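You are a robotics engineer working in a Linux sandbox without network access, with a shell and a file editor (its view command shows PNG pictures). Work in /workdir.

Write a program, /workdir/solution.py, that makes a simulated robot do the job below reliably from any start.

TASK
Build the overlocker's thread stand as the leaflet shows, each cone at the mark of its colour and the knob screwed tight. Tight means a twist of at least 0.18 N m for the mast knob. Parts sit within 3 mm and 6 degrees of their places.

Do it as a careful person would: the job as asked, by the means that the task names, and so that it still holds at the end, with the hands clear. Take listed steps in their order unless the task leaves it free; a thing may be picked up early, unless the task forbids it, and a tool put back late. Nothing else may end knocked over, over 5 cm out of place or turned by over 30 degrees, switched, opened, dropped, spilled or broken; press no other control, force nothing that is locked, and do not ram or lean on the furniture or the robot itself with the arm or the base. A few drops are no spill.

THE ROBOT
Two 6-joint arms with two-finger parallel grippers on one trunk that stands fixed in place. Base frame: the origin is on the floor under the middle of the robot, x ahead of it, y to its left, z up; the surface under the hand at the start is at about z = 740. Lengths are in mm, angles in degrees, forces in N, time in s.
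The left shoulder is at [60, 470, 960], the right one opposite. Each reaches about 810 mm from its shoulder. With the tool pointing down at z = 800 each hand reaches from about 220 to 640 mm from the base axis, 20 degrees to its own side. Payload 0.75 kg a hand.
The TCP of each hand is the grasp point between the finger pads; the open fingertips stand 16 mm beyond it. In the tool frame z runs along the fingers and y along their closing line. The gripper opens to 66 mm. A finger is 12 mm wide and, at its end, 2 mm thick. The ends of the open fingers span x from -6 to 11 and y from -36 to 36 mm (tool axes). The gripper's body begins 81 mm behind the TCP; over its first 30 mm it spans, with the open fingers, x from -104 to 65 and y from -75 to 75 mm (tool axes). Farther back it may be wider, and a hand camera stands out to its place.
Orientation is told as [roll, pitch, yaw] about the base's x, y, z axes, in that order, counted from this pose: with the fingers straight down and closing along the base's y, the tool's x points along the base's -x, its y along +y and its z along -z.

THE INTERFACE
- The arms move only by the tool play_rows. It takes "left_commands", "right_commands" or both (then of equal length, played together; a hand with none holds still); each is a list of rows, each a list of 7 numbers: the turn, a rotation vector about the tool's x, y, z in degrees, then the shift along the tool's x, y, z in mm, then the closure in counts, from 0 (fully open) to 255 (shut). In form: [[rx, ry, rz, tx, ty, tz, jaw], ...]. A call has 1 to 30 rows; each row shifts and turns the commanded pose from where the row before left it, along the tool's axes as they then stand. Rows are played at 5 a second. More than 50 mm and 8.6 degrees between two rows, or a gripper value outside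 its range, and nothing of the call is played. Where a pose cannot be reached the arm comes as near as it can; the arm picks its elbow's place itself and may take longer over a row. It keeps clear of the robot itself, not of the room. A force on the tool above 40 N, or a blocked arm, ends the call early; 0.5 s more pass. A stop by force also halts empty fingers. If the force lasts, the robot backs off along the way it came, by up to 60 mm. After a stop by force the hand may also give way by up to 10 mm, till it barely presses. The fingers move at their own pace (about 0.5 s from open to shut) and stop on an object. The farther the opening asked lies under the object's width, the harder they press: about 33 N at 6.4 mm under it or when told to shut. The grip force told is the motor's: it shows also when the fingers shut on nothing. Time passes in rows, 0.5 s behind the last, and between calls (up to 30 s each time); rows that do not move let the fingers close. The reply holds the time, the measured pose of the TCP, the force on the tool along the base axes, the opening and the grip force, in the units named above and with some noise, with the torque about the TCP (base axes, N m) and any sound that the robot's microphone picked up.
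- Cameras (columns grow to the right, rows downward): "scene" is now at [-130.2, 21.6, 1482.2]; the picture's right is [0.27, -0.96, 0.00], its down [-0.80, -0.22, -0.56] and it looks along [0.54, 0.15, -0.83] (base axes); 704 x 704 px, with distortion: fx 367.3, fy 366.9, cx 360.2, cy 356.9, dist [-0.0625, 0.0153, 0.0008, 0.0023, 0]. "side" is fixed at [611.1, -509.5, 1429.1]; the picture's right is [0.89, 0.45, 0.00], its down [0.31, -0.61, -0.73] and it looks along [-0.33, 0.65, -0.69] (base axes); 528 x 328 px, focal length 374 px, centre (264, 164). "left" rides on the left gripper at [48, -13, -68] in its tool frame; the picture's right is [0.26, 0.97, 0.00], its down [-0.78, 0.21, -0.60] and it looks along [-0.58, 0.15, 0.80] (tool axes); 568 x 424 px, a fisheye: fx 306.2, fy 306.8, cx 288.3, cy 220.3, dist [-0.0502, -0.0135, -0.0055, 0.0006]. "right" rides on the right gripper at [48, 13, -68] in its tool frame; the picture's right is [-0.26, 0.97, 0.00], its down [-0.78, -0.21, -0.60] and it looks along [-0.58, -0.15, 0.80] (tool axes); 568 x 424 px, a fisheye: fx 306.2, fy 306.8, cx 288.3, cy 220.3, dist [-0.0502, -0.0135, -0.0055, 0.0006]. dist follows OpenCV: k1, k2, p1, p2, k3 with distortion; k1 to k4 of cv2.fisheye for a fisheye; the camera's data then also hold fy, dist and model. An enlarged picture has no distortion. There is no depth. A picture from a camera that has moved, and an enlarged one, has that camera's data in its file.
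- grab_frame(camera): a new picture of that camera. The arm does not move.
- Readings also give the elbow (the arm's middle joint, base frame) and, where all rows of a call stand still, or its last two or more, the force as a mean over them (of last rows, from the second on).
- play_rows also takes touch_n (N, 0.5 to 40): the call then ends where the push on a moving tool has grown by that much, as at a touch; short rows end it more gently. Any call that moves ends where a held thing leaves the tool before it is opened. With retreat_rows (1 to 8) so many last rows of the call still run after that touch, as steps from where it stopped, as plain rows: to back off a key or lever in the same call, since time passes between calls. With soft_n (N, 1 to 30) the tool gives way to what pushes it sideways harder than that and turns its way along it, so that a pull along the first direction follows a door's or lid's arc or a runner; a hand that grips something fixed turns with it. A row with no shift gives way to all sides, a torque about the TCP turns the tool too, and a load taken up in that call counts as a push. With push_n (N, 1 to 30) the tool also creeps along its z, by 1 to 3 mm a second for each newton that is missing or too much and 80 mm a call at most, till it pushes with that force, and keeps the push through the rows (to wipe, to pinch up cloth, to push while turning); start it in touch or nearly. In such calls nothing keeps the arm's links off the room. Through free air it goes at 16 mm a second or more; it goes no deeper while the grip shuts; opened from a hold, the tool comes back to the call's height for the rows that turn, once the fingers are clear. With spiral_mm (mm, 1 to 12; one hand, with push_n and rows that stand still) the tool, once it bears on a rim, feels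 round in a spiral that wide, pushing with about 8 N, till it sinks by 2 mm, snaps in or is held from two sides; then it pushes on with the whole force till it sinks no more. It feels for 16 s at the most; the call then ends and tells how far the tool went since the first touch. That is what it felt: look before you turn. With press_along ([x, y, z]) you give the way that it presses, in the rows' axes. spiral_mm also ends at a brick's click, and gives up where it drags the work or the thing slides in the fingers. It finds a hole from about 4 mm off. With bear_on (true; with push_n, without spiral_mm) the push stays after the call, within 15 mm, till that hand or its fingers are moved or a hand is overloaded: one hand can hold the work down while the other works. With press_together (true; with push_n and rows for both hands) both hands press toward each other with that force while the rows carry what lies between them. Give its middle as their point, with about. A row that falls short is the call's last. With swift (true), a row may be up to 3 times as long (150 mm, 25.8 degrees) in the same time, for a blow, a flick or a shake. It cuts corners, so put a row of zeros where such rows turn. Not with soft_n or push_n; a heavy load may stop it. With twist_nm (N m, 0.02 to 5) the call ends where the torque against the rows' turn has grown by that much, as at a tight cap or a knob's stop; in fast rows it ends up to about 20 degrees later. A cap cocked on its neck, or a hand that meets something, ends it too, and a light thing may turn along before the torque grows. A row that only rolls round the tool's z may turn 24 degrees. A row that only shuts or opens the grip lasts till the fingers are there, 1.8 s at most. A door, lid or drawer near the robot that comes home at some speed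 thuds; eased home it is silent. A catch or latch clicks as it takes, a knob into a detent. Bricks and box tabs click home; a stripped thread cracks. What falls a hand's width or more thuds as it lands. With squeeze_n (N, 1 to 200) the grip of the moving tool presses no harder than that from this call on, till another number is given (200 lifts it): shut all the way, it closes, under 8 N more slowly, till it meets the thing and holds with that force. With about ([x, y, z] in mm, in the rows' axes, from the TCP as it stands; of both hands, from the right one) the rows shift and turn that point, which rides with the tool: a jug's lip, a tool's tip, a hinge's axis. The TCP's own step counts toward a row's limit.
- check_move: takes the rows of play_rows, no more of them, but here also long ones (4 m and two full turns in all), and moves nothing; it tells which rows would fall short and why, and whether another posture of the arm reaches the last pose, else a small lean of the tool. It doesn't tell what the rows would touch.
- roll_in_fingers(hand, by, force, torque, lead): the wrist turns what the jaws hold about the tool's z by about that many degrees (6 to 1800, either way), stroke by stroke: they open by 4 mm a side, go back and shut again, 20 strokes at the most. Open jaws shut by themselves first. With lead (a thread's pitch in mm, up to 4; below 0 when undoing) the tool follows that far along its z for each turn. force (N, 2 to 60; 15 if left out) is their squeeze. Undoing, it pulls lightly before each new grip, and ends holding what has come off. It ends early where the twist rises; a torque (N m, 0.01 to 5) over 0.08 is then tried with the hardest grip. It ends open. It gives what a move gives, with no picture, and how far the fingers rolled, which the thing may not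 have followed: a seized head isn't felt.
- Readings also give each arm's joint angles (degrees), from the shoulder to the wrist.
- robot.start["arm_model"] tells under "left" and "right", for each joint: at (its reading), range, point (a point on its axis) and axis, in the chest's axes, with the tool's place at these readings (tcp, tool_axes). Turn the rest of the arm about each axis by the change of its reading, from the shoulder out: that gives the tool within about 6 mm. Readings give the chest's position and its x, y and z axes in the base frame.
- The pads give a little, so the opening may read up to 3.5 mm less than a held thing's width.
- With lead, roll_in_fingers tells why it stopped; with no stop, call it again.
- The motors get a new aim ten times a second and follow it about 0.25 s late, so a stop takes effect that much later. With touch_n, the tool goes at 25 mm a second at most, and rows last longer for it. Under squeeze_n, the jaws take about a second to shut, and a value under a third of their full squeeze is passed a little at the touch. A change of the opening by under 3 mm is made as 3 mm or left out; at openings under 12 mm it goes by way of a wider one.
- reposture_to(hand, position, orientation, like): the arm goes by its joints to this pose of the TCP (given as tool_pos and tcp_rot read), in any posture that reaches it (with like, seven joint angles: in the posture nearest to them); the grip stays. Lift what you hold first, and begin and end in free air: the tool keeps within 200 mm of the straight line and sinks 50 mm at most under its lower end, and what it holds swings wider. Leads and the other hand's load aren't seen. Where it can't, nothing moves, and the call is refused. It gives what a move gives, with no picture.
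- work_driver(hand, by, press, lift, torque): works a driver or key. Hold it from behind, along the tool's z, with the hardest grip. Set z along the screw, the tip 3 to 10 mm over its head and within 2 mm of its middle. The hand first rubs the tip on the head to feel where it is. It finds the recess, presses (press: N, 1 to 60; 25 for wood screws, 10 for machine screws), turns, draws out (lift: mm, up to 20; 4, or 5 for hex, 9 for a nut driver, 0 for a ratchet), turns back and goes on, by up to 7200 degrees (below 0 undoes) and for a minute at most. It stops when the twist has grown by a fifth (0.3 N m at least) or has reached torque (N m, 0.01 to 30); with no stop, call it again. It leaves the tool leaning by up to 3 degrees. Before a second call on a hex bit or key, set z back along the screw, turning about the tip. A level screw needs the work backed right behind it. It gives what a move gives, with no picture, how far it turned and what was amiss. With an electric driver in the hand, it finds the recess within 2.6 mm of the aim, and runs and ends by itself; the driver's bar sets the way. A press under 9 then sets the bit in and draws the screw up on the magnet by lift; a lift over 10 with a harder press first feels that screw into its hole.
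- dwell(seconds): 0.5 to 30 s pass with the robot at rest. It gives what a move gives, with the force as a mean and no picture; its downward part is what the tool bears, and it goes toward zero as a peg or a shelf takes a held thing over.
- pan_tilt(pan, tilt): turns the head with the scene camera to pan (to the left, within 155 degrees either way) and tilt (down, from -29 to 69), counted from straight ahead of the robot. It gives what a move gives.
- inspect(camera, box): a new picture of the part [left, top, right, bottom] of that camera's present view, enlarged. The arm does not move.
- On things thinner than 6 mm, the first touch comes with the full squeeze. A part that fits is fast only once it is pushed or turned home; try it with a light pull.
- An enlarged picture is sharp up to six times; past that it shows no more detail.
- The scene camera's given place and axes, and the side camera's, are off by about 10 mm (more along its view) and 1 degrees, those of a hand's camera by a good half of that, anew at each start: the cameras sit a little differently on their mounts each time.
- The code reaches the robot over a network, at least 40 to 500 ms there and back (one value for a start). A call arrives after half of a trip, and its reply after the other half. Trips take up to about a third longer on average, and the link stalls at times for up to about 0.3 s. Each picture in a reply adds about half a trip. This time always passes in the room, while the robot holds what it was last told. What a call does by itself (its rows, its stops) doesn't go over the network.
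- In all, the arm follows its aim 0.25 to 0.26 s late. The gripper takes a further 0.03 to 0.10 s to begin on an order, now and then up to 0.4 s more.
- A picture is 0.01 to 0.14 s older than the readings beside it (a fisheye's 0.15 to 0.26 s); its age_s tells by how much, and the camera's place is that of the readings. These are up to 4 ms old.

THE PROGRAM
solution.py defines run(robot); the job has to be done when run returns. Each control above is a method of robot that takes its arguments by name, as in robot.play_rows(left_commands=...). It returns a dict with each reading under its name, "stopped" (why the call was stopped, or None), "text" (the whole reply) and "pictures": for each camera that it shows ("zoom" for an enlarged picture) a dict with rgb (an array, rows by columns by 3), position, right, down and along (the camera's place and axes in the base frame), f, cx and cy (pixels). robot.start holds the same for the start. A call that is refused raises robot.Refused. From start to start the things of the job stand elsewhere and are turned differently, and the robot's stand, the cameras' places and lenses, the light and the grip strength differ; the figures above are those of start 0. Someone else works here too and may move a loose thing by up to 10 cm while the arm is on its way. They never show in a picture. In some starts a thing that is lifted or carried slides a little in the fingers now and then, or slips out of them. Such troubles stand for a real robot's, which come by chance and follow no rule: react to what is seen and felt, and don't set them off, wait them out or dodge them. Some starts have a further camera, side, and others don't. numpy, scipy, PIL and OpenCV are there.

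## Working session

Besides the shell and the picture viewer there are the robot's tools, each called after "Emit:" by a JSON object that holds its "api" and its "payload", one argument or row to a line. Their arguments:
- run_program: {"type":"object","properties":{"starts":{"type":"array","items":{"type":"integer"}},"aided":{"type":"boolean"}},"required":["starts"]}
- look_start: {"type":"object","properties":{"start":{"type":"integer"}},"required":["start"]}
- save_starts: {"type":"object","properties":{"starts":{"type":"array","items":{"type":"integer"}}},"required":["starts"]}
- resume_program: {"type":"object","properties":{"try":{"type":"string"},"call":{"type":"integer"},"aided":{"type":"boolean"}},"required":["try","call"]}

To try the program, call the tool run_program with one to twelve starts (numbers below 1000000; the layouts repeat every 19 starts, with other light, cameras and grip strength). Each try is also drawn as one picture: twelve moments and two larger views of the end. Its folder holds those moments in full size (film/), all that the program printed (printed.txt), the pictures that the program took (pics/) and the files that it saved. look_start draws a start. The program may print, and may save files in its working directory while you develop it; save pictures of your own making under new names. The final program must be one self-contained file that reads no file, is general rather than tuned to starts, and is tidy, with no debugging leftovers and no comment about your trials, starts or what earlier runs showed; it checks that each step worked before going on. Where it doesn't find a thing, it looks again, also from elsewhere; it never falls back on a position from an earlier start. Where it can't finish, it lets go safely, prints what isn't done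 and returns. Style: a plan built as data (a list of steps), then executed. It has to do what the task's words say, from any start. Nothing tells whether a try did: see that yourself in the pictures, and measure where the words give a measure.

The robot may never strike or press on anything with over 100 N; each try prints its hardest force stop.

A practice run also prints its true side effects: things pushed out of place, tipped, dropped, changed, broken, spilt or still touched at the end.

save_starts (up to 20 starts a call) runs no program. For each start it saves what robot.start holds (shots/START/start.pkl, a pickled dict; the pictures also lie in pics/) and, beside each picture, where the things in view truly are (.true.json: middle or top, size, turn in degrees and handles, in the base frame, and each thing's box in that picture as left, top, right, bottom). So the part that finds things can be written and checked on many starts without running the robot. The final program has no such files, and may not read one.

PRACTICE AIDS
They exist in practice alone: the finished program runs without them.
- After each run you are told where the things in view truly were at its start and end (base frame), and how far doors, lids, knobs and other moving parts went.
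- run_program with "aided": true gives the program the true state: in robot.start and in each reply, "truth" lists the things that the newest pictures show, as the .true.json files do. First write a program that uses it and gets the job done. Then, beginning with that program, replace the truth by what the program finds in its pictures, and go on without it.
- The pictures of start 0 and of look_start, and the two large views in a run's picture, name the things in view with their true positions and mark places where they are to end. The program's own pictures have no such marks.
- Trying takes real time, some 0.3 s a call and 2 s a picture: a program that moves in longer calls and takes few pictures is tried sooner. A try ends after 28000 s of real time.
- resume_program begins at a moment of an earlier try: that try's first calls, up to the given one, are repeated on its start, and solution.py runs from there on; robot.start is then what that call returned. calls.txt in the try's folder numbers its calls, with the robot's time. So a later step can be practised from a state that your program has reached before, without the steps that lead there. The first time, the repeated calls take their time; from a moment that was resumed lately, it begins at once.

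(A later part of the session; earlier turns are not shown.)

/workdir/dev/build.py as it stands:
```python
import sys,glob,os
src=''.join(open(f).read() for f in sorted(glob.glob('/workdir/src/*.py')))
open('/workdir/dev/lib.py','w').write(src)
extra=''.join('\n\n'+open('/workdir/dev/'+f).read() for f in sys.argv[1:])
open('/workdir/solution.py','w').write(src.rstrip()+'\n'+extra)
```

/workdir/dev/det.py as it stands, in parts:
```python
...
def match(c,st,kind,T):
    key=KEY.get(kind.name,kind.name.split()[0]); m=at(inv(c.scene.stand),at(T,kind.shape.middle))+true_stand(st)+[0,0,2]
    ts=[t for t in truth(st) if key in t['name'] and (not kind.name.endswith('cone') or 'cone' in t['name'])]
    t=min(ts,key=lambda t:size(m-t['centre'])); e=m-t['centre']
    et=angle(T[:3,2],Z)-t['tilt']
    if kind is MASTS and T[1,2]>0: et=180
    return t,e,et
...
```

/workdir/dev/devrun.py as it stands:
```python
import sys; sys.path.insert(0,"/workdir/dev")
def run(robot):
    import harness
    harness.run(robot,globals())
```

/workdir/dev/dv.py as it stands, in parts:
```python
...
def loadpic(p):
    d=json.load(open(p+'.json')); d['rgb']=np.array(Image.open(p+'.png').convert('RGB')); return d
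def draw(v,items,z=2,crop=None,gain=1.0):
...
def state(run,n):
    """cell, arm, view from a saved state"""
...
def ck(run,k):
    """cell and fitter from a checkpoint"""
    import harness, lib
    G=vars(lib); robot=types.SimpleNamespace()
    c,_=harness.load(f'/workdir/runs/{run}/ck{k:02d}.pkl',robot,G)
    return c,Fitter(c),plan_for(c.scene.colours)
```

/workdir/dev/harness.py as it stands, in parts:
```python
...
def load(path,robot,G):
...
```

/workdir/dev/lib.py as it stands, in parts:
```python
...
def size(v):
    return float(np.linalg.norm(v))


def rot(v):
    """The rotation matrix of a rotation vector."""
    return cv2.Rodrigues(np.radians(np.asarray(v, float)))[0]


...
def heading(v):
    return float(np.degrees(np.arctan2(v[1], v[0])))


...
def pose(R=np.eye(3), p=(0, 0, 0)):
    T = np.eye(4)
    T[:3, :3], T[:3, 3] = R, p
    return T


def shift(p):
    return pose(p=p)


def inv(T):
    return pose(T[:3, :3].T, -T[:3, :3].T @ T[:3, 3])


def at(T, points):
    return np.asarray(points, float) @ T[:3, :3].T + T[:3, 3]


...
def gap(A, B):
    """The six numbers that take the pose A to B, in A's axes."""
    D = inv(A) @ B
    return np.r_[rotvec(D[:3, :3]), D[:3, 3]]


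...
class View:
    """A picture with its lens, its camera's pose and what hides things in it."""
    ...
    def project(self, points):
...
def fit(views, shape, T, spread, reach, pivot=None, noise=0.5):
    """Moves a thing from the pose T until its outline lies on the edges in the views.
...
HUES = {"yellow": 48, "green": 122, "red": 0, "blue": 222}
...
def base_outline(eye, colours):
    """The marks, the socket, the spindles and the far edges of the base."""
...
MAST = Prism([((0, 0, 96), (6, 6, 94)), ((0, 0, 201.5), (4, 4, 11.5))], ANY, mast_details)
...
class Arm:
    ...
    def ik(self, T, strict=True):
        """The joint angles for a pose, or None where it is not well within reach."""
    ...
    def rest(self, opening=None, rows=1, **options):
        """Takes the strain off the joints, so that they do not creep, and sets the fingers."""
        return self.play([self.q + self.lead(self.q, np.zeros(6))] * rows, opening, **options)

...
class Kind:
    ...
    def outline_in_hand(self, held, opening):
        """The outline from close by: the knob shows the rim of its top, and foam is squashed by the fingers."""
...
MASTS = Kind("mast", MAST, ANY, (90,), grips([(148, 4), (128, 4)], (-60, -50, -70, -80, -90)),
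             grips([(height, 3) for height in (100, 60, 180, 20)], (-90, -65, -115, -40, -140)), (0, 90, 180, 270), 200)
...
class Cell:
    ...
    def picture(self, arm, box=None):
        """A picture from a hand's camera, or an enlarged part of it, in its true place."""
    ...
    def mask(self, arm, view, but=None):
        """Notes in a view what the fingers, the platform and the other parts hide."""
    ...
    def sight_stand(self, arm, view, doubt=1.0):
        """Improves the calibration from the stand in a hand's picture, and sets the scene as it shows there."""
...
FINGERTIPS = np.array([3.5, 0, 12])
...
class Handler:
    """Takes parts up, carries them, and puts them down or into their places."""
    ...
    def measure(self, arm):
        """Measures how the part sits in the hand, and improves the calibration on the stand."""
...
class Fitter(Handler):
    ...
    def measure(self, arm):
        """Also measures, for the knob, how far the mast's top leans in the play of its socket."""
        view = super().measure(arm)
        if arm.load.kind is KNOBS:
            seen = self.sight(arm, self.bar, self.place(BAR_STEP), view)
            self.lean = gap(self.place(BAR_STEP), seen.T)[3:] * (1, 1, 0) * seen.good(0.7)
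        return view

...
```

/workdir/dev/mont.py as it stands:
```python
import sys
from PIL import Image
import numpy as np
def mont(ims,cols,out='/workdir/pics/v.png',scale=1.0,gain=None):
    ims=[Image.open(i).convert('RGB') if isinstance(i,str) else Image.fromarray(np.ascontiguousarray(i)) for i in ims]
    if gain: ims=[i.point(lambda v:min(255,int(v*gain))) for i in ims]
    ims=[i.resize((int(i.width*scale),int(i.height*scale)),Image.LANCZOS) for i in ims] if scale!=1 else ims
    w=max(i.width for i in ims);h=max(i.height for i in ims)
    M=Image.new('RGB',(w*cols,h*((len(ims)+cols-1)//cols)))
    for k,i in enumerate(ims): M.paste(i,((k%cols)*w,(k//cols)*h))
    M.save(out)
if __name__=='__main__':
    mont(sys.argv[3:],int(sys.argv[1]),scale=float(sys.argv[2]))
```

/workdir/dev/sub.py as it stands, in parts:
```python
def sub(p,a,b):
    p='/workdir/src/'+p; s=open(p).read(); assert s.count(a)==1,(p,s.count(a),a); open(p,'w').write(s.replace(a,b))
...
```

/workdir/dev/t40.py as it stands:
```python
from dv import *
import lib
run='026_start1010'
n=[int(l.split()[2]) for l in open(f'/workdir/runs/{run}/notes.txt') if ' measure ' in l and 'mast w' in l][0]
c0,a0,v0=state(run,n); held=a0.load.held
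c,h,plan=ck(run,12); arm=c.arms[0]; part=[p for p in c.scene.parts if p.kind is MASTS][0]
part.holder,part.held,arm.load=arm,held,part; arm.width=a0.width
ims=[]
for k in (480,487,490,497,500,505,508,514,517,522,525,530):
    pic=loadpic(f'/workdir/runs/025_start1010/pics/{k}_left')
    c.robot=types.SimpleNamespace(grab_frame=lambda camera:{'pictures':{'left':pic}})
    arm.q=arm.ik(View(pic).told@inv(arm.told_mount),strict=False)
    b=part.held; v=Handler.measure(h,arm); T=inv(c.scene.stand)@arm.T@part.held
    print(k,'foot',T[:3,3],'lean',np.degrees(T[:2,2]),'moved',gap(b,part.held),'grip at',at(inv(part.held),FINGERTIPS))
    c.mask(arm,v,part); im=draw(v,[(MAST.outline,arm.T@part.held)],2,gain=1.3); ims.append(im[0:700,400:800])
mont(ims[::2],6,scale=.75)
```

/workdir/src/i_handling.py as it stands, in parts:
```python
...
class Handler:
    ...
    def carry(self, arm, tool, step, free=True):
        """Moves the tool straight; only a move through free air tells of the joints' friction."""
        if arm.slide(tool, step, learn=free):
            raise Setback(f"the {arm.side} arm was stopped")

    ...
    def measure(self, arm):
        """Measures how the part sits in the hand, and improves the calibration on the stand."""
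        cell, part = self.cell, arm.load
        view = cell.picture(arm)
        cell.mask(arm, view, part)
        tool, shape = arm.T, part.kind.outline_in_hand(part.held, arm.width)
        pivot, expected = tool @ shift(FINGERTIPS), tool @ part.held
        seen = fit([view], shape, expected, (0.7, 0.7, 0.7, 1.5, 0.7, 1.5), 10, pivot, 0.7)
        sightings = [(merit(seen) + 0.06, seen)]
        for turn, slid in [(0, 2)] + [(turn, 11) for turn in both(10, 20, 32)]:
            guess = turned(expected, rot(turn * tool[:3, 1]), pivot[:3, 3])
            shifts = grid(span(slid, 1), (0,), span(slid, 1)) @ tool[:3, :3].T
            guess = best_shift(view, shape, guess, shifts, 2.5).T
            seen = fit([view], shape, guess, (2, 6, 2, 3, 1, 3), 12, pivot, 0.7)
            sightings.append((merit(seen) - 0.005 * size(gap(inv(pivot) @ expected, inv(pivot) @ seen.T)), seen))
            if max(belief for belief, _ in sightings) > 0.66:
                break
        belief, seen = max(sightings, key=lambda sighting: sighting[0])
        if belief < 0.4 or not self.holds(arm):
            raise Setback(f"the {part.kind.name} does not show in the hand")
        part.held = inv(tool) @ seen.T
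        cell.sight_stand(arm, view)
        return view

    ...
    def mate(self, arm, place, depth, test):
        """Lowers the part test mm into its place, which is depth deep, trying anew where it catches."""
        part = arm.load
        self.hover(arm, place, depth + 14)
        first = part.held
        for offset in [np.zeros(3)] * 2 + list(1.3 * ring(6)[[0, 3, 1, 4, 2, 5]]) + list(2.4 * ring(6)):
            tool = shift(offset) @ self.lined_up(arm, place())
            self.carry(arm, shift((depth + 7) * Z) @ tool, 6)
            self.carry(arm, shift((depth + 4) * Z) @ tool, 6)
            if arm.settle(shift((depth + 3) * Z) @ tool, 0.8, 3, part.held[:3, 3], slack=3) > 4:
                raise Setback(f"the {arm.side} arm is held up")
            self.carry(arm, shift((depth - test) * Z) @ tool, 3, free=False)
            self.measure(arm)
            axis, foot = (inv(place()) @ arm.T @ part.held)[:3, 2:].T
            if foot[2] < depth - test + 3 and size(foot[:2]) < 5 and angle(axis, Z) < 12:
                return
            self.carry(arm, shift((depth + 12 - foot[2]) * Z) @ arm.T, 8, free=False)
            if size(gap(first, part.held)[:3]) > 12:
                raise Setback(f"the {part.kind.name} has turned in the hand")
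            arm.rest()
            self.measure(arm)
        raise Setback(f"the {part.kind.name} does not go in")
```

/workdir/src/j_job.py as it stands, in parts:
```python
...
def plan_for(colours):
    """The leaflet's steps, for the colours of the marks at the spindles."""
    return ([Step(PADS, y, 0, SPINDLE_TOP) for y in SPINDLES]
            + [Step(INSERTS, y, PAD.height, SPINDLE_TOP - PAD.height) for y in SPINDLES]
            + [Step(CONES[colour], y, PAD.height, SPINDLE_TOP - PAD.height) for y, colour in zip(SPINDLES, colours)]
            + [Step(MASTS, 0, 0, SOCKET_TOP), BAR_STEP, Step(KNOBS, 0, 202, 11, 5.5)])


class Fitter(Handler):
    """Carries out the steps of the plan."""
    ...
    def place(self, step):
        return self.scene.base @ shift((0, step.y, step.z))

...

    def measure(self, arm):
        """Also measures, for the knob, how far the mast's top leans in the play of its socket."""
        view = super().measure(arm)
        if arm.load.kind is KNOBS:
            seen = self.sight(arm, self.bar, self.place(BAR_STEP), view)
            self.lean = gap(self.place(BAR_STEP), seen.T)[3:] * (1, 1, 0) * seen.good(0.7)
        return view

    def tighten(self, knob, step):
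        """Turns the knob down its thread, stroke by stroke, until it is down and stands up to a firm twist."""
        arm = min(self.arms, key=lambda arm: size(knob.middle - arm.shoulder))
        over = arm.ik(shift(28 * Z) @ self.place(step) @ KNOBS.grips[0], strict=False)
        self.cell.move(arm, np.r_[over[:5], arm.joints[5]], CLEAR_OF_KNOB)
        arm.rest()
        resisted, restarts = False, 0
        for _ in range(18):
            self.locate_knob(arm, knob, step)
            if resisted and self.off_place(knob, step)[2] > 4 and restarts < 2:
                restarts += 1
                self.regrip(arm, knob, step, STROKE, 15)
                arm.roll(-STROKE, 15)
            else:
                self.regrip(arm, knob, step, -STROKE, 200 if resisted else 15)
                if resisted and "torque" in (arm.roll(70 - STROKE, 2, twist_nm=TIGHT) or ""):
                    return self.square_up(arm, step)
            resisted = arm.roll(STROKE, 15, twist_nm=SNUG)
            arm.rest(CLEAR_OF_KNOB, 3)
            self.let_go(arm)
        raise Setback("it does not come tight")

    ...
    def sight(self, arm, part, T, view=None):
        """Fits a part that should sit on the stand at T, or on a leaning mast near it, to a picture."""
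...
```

View /workdir/pics/v.png

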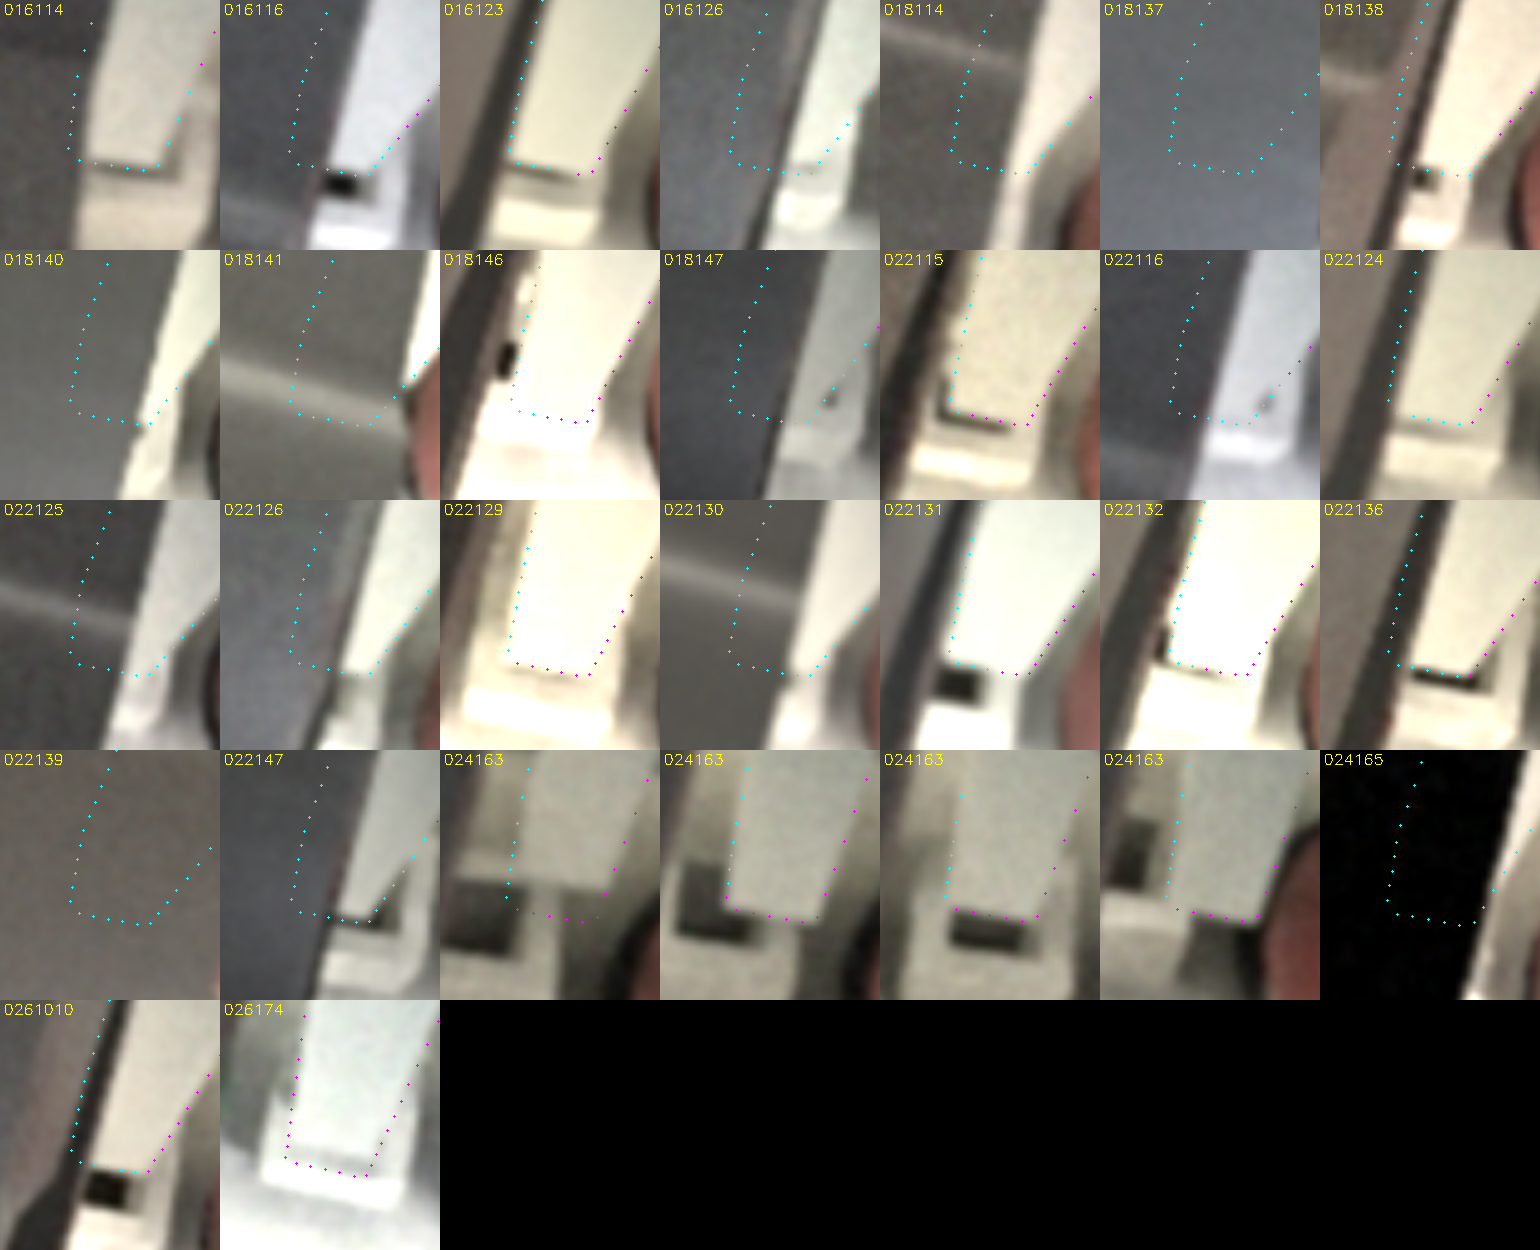

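```bash
cd /workdir/dev; cat > t42.py <<'E'
from dv import *
import lib,sys
run='026_start1010'
n=[int(l.split()[2]) for l in open(f'/workdir/runs/{run}/notes.txt') if ' measure ' in l and 'mast w' in l][0]
c0,a0,v0=state(run,n); held=a0.load.held
c,h,plan=ck(run,12); arm=c.arms[0]; part=[p for p in c.scene.parts if p.kind is MASTS][0]
part.holder,part.held,arm.load=arm,held,part; arm.width=a0.width
ims=[]
for k in (480,487,490,497,500,505,508,514,517,522,525,530):
    pic=loadpic(f'/workdir/runs/025_start1010/pics/{k}_left')
    c.robot=types.SimpleNamespace(grab_frame=lambda camera:{'pictures':{'left':pic}})
    arm.q=arm.ik(View(pic).told@inv(arm.told_mount),strict=False)
    b=part.held
    if k==480: v=Handler.measure(h,arm); sc=0
    else:
        v=c.picture(arm); c.mask(arm,v,part); E=arm.T@part.held
        piv=E@shift(at(inv(part.held),FINGERTIPS)[2]*Z)
        s=fit([v],MAST.outline,E,(0.5,3,0.5,0.25,0.4,2),14,piv,0.7); part.held=inv(arm.T)@s.T; sc=s.score; c.sight_stand(arm,v)
    T=inv(c.scene.stand)@arm.T@part.held
    print(k,round(sc,2),'foot',T[:3,3],'lean',np.degrees(T[:2,2]),'moved',gap(b,part.held),'grip at',at(inv(part.held),FINGERTIPS))
    c.mask(arm,v,part); T=arm.T@part.held; z=5; im=draw(v,[(MAST.outline,T),(lambda e:base_outline(e,c.scene.colours),c.scene.stand)],z,gain=1.1); u=(v.project(T[:3,3])*z).astype(int)
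    ims.append(im[u[1]-150:u[1]+150,u[0]-125:u[0]+125])
mont(ims,6)
E
python3 t42.py
```

```text
480 0 foot [-4.1  0.1 45. ] lean [-0.2  0.2] moved [-0.1 -0.  -0.1  0.7 -0.2  1.2] grip at [  1.   -0.3 145.8]
487 0.96 foot [ 1.9 -3.3 30.4] lean [-0.3  0.2] moved [ 0.2  1.3 -0.1 -3.2  0.6  0.3] grip at [  1.   -0.3 145.6]
490 0.93 foot [ 0.2 -4.5 40.9] lean [0.  0.3] moved [-0.3  0.1  0.  -0.3 -0.8 -0.2] grip at [  1.1  -0.3 145.7]
497 0.93 foot [-1.2 -2.7 30.8] lean [0.3 0.3] moved [ 0.   1.2 -0.1 -2.9  0.1  0.5] grip at [  1.1  -0.3 145.3]
500 0.93 foot [-3.6 -2.9 38.8] lean [0.6 0.6] moved [-0.1  0.2 -0.  -0.4 -0.3 -0.1] grip at [  1.1  -0.3 145.4]
505 0.96 foot [-2.4 -0.3 30.4] lean [ 1.6 -0.3] moved [ 0.2  1.8 -0.1 -4.5  0.5  0.3] grip at [  1.1  -0.2 145.2]
508 0.92 foot [-4.4  0.7 40.6] lean [ 1.9 -0.3] moved [-0.   0.4  0.  -1.  -0.1 -0.3] grip at [  1.1  -0.3 145.6]
514 0.92 foot [-7.9 -1.1 30.1] lean [ 2.3 -1. ] moved [ 0.4  1.4 -0.1 -3.7  1.1  0.2] grip at [  1.1  -0.3 145.5]
517 0.97 foot [-9.8 -3.1 40.2] lean [ 2.3 -0.8] moved [-0.   0.2  0.1 -0.6  0.  -0.2] grip at [  1.1  -0.3 145.7]
522 0.88 foot [-10.6   4.   30.4] lean [ 3.7 -1.5] moved [ 0.4  1.4 -0.1 -3.5  1.   0.4] grip at [  1.1  -0.3 145.4]
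525 0.99 foot [-12.9   3.9  38.7] lean [ 4. -1.] moved [-0.4  0.4  0.1 -1.1 -0.8 -0.2] grip at [  1.1  -0.3 145.6]
530 0.9 foot [-17.8   1.9  22.2] lean [ 5.4 -1.1] moved [-0.4  0.8  0.  -2.  -0.9  0.1] grip at [  1.1  -0.4 145.6]
```

View /workdir/pics/v.png

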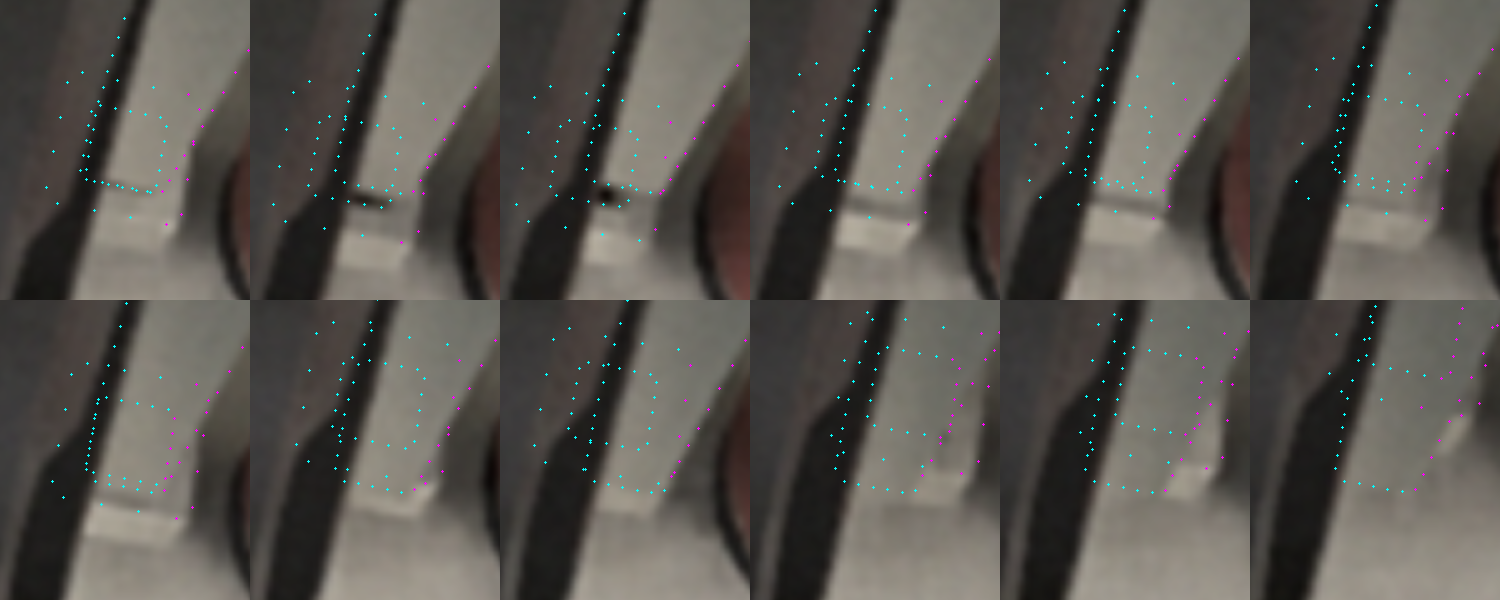

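```bash
cd /workdir/dev; cat sub.py; cat > t43.py <<'E'
from dv import *
import re,sys
from collections import defaultdict
R=defaultdict(list)
for d in sorted(glob.glob('/workdir/runs/022*')+glob.glob('/workdir/runs/026*')+glob.glob('/workdir/runs/018*')):
    run=d.split('/')[-1]; prev=None
    for l in open(d+'/notes.txt'):
        if 'picked' in l: prev=None
        m=re.match(r'(\d+) measure (\d+) (.*?) w ',l)
        if m:
            n=int(m[2])
            if prev:
                c0,a0,_=state(run,prev); c,a,v=state(run,n); p=a.load; held=a0.load.held; c.mask(a,v,p)
                shape=p.kind.outline_in_hand(held,a.width); E=a.T@held; piv=a.T@shift(FINGERTIPS)
                old=fit([v],shape,E,(0.7,0.7,0.7,1.5,0.7,1.5),10,piv,0.7)
                pv=piv@pose(rot(heading(held[[2,0],2])*Y))
                new=fit([v],shape,E,(0.7,3,0.7,0.25,0.7,2),10,pv,0.7)
                R[m[3].split()[-1]].append((old.score,new.score,size((old.T-new.T)[:2,3]),size((E-old.T)[:2,3]),size((E-new.T)[:2,3])))
            prev=n
for k,r in R.items():
    r=np.array(r); print(k,len(r),'mean',r.mean(0),'better',(r[:,1]>r[:,0]+.05).sum(),'worse',(r[:,1]<r[:,0]-.05).sum(),'p90 diff',np.percentile(r[:,2],90).round(2))
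E
python3 t43.py
```

```text
def sub(p,a,b):
    p='/workdir/src/'+p; s=open(p).read(); assert s.count(a)==1,(p,s.count(a),a); open(p,'w').write(s.replace(a,b))
def between(p,a,z,b):
    """replaces from a up to (not including) z"""
    p='/workdir/src/'+p; s=open(p).read(); i=s.index(a); j=s.index(z,i) if z else len(s); open(p,'w').write(s[:i]+b+s[j:])
pad 190 mean [0.84 0.85 0.14 0.31 0.28] better 23 worse 8 p90 diff 0.31
insert 114 mean [0.73 0.74 0.13 0.18 0.2 ] better 8 worse 0 p90 diff 0.18
cone 90 mean [0.95 0.95 0.05 0.22 0.18] better 0 worse 1 p90 diff 0.14
mast 33 mean [0.9  0.89 0.94 0.94 1.45] better 1 worse 2 p90 diff 2.32
bar 30 mean [0.96 0.96 0.01 0.05 0.04] better 0 worse 0 p90 diff 0.02
knob 58 mean [0.75 0.76 0.21 0.21 0.1 ] better 5 worse 1 p90 diff 0.42
```

```bash
cd /workdir/dev; cp -r ../src src_ctx7; python3 - <<'E'
from sub import *
sub('i_handling.py','''    def measure(self, arm):
        """Measures how the part sits in the hand, and improves the calibration on the stand."""
''','''    def measure(self, arm, pushed=False):
        """Measures how the part sits in the hand, and improves the calibration on the stand.

        A push along its axis may have slid the part that way or turned it on the pads, but not moved it across.
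        """
''')
sub('i_handling.py','''        seen = fit([view], shape, expected, (0.7, 0.7, 0.7, 1.5, 0.7, 1.5), 10, pivot, 0.7)
''','''        spread = (0.7, 3, 0.7, 0.25, 0.7, 2) if pushed else (0.7, 0.7, 0.7, 1.5, 0.7, 1.5)
        seen = fit([view], shape, expected, spread, 12, pivot @ pose(rot(heading(part.held[2::-2, 2]) * Y)), 0.7)
''')
sub('i_handling.py','''            self.carry(arm, shift((depth - test) * Z) @ tool, 3, free=False)
            self.measure(arm)
''','''            self.carry(arm, shift((depth - test) * Z) @ tool, 3, free=False)
            self.measure(arm, pushed=True)
''')
sub('i_handling.py','''            arm.rest()
            self.measure(arm)
        raise''','''            arm.rest()
            self.measure(arm, pushed=True)
        raise''')
sub('j_job.py','''    def measure(self, arm):
        """Also''','''    def measure(self, arm, pushed=False):
        """Also''')
sub('j_job.py','super().measure(arm)','super().measure(arm, pushed)')
E
python3 build.py; sed -i 's/v=Handler.measure(h,arm); T=/v=Handler.measure(h,arm,k>480); T=/' t40.py; python3 t40.py
cat > t44.py <<'E'
# mast sightings from other viewpoints
from dv import *
import re
step=plan_for(list(HUES))[12]
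for d in sorted(glob.glob('/workdir/runs/022*')+glob.glob('/workdir/runs/026*')):
    run=d.split('/')[-1]; on=False; out=[]
    for l in open(d+'/notes.txt'):
        if 'STEP 13' in l: on=True
        if 'picked True guide' in l: on=False
        m=re.match(r'(\d+) observe (\d+)',l)
        if m and on:
            c,a,v=state(run,int(m[2])); h=Fitter(c); p=[p for p in c.scene.parts if p.kind is MASTS][0]
            s=h.sight(a,p,h.place(step),v); g=gap(h.place(step),s.T)
            out.append(f'{s.score:.2f}/{s.count} {size(g[:2]):.1f}d {size(g[3:5]):.1f}mm')
    print(run,out)
c,h,plan=ck('026_start1010',13); arm=c.arms[0]; p=[p for p in c.scene.parts if p.kind is MASTS][0]; arm.width=66
for k in (538,542,545):
    pic=loadpic(f'/workdir/runs/025_start1010/pics/{k}_left'); arm.width=22 if k==538 else 66
    c.robot=types.SimpleNamespace(grab_frame=lambda camera:{'pictures':{'left':pic}})
    s=h.sight(arm,p,h.place(step)); print(k,s.score,s.count,gap(h.place(step),s.T))
E
python3 t44.py
```

```text
480 foot [-4.2  0.1 45. ] lean [-0.1  0.2] moved [-0.1 -0.  -0.1  0.7 -0.2  1.2] grip at [  1.   -0.3 145.8]
487 foot [ 1.7 -3.2 30.4] lean [-0.2  0.2] moved [ 0.3  1.3 -0.1 -3.3  0.7  0.3] grip at [  1.   -0.3 145.6]
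490 foot [ 0.4 -4.6 41. ] lean [-0.   0.3] moved [-0.4 -0.   0.   0.  -0.9 -0.1] grip at [  1.1  -0.3 145.7]
497 foot [-0.5 -2.9 31. ] lean [0.1 0.4] moved [-0.   1.  -0.2 -2.5 -0.1  0.6] grip at [  1.1  -0.2 145.1]
500 foot [-3.2 -3.  38.9] lean [0.4 0.6] moved [-0.1  0.2 -0.  -0.6 -0.3 -0.2] grip at [  1.1  -0.3 145.3]
505 foot [-2.2 -0.3 30.4] lean [ 1.6 -0.3] moved [ 0.2  1.9 -0.1 -4.9  0.6  0.2] grip at [  1.1  -0.2 145.2]
508 foot [-3.7  0.5 40.8] lean [ 1.6 -0.2] moved [-0.1  0.1  0.  -0.3 -0.2 -0.1] grip at [  1.1  -0.3 145.3]
514 foot [-7.8 -1.1 30.2] lean [ 2.3 -0.9] moved [ 0.5  1.7 -0.  -4.3  1.2 -0. ] grip at [  1.1  -0.3 145.5]
517 foot [-9.7 -3.1 40.3] lean [ 2.2 -0.7] moved [-0.   0.2  0.1 -0.6  0.  -0.2] grip at [  1.1  -0.3 145.6]
522 foot [-10.7   4.2  30.4] lean [ 3.7 -1.6] moved [ 0.5  1.5 -0.1 -3.7  1.2  0.3] grip at [  1.1  -0.3 145.4]
525 foot [-12.8   3.8  38.7] lean [ 4.  -0.9] moved [-0.5  0.3  0.1 -0.8 -1.1 -0.2] grip at [  1.1  -0.3 145.6]
530 foot [-17.4   1.7  22.3] lean [ 5.2 -1. ] moved [-0.4  0.6  0.1 -1.7 -1.   0.1] grip at [  1.1  -0.3 145.5]
022_start115 ['0.73/44 0.4d 1.4mm']
022_start116 ['0.76/38 1.1d 1.9mm']
022_start124 ['0.74/35 0.2d 1.7mm']
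022_start125 ['0.57/23 0.4d 0.7mm']
022_start126 ['0.68/25 0.5d 0.6mm']
022_start129 ['0.62/34 0.9d 2.0mm']
022_start130 ['0.71/34 0.9d 1.9mm']
022_start131 ['0.62/24 0.7d 0.5mm']
022_start132 ['0.81/26 0.4d 0.7mm']
022_start136 ['0.00/0 0.0d 0.0mm', '0.70/20 0.4d 1.8mm']
022_start139 ['0.64/25 0.2d 0.5mm']
022_start147 ['0.61/38 0.8d 2.1mm']
026_start1010 ['0.54/24 0.2d 0.3mm']
026_start174 ['0.57/23 0.4d 0.5mm']
538 0.0 0 [-0.   0.2  0.1 -0.8  0.6 -0.8]
542 0.72 100 [ 0.6  0.8 -1.6  0.   1.6 -1.5]
545 0.72 25 [ 2.2 -1.4  1.  10.8 -3.4  0.3]
```

```bash
cd /workdir/runs; for s in 1000 1004 1005; do echo == $s; cat 025_start$s/printed.txt; done; cd 025_start1000/pics; ls *.png | sed -n '28,75p' | tr '\n' ' '; python3 /workdir/dev/mont.py 8 0.36 $(ls *_left.png | sed -n '20,67p')
```

```text
== 1000
foam pad: the foam pad sits badly in the hand
foam pad: the left arm cannot reach its goal
foam pad: the foam pad does not show in the hand
The thread stand is built and its knob is tight.
== 1004
foam pad: the foam pad does not show in the hand
The thread stand is built and its knob is tight.
== 1005
guide bar: the left arm was stopped
The thread stand is built and its knob is tight.
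093_left.png 097_left.png 100_left.png 112_left.png 116_left.png 124_left.png 129_left.png 142_left.png 146_left.png 154_left.png 157_left.png 170_left.png 180_left.png 195_right.png 205_right.png 215_left.png 224_left.png 229_left.png 236_left.png 241_right.png 252_right.png 262_left.png 267_left.png 272_left.png 275_left.png 280_right.png 283_right.png 294_right.png 298_right.png 301_right.png 306_right.png 309_right.png 316_right.png 320_right.png 327_right.png 330_right.png 337_right.png 345_right.png 349_left.png 362_left.png 366_left.png 373_left.png 376_left.png 386_left.png 392_left.png 399_left.png 402_left.png 412_left.png 
```

View /workdir/pics/v.png

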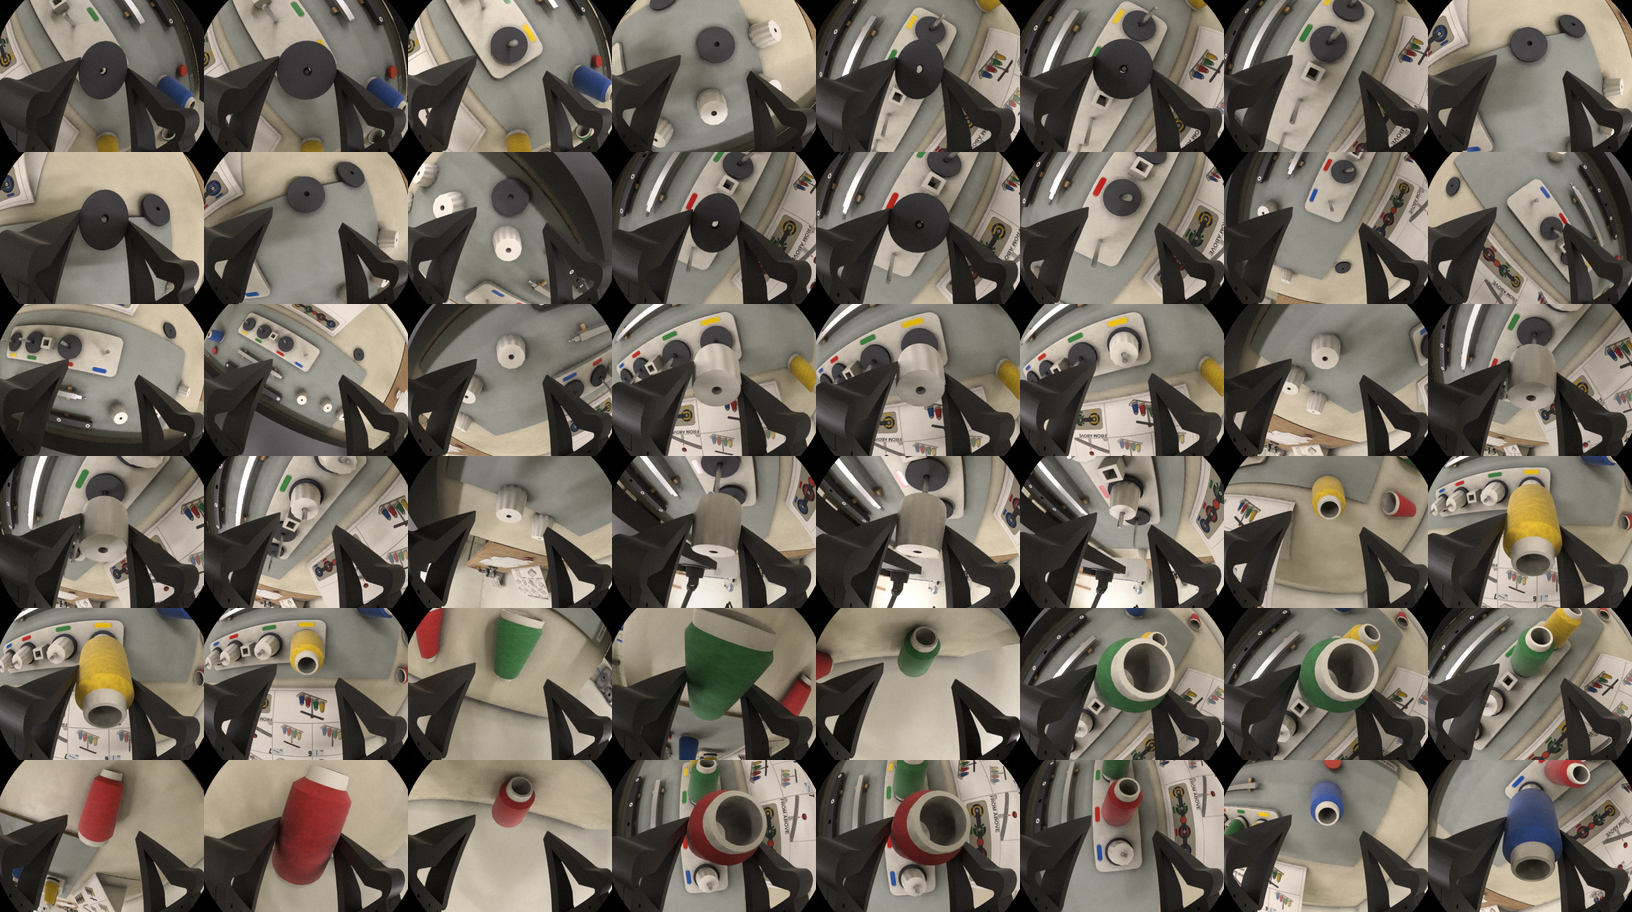

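```bash
cd /workdir/dev; python3 build.py devrun.py
```

```text
(no output)
```

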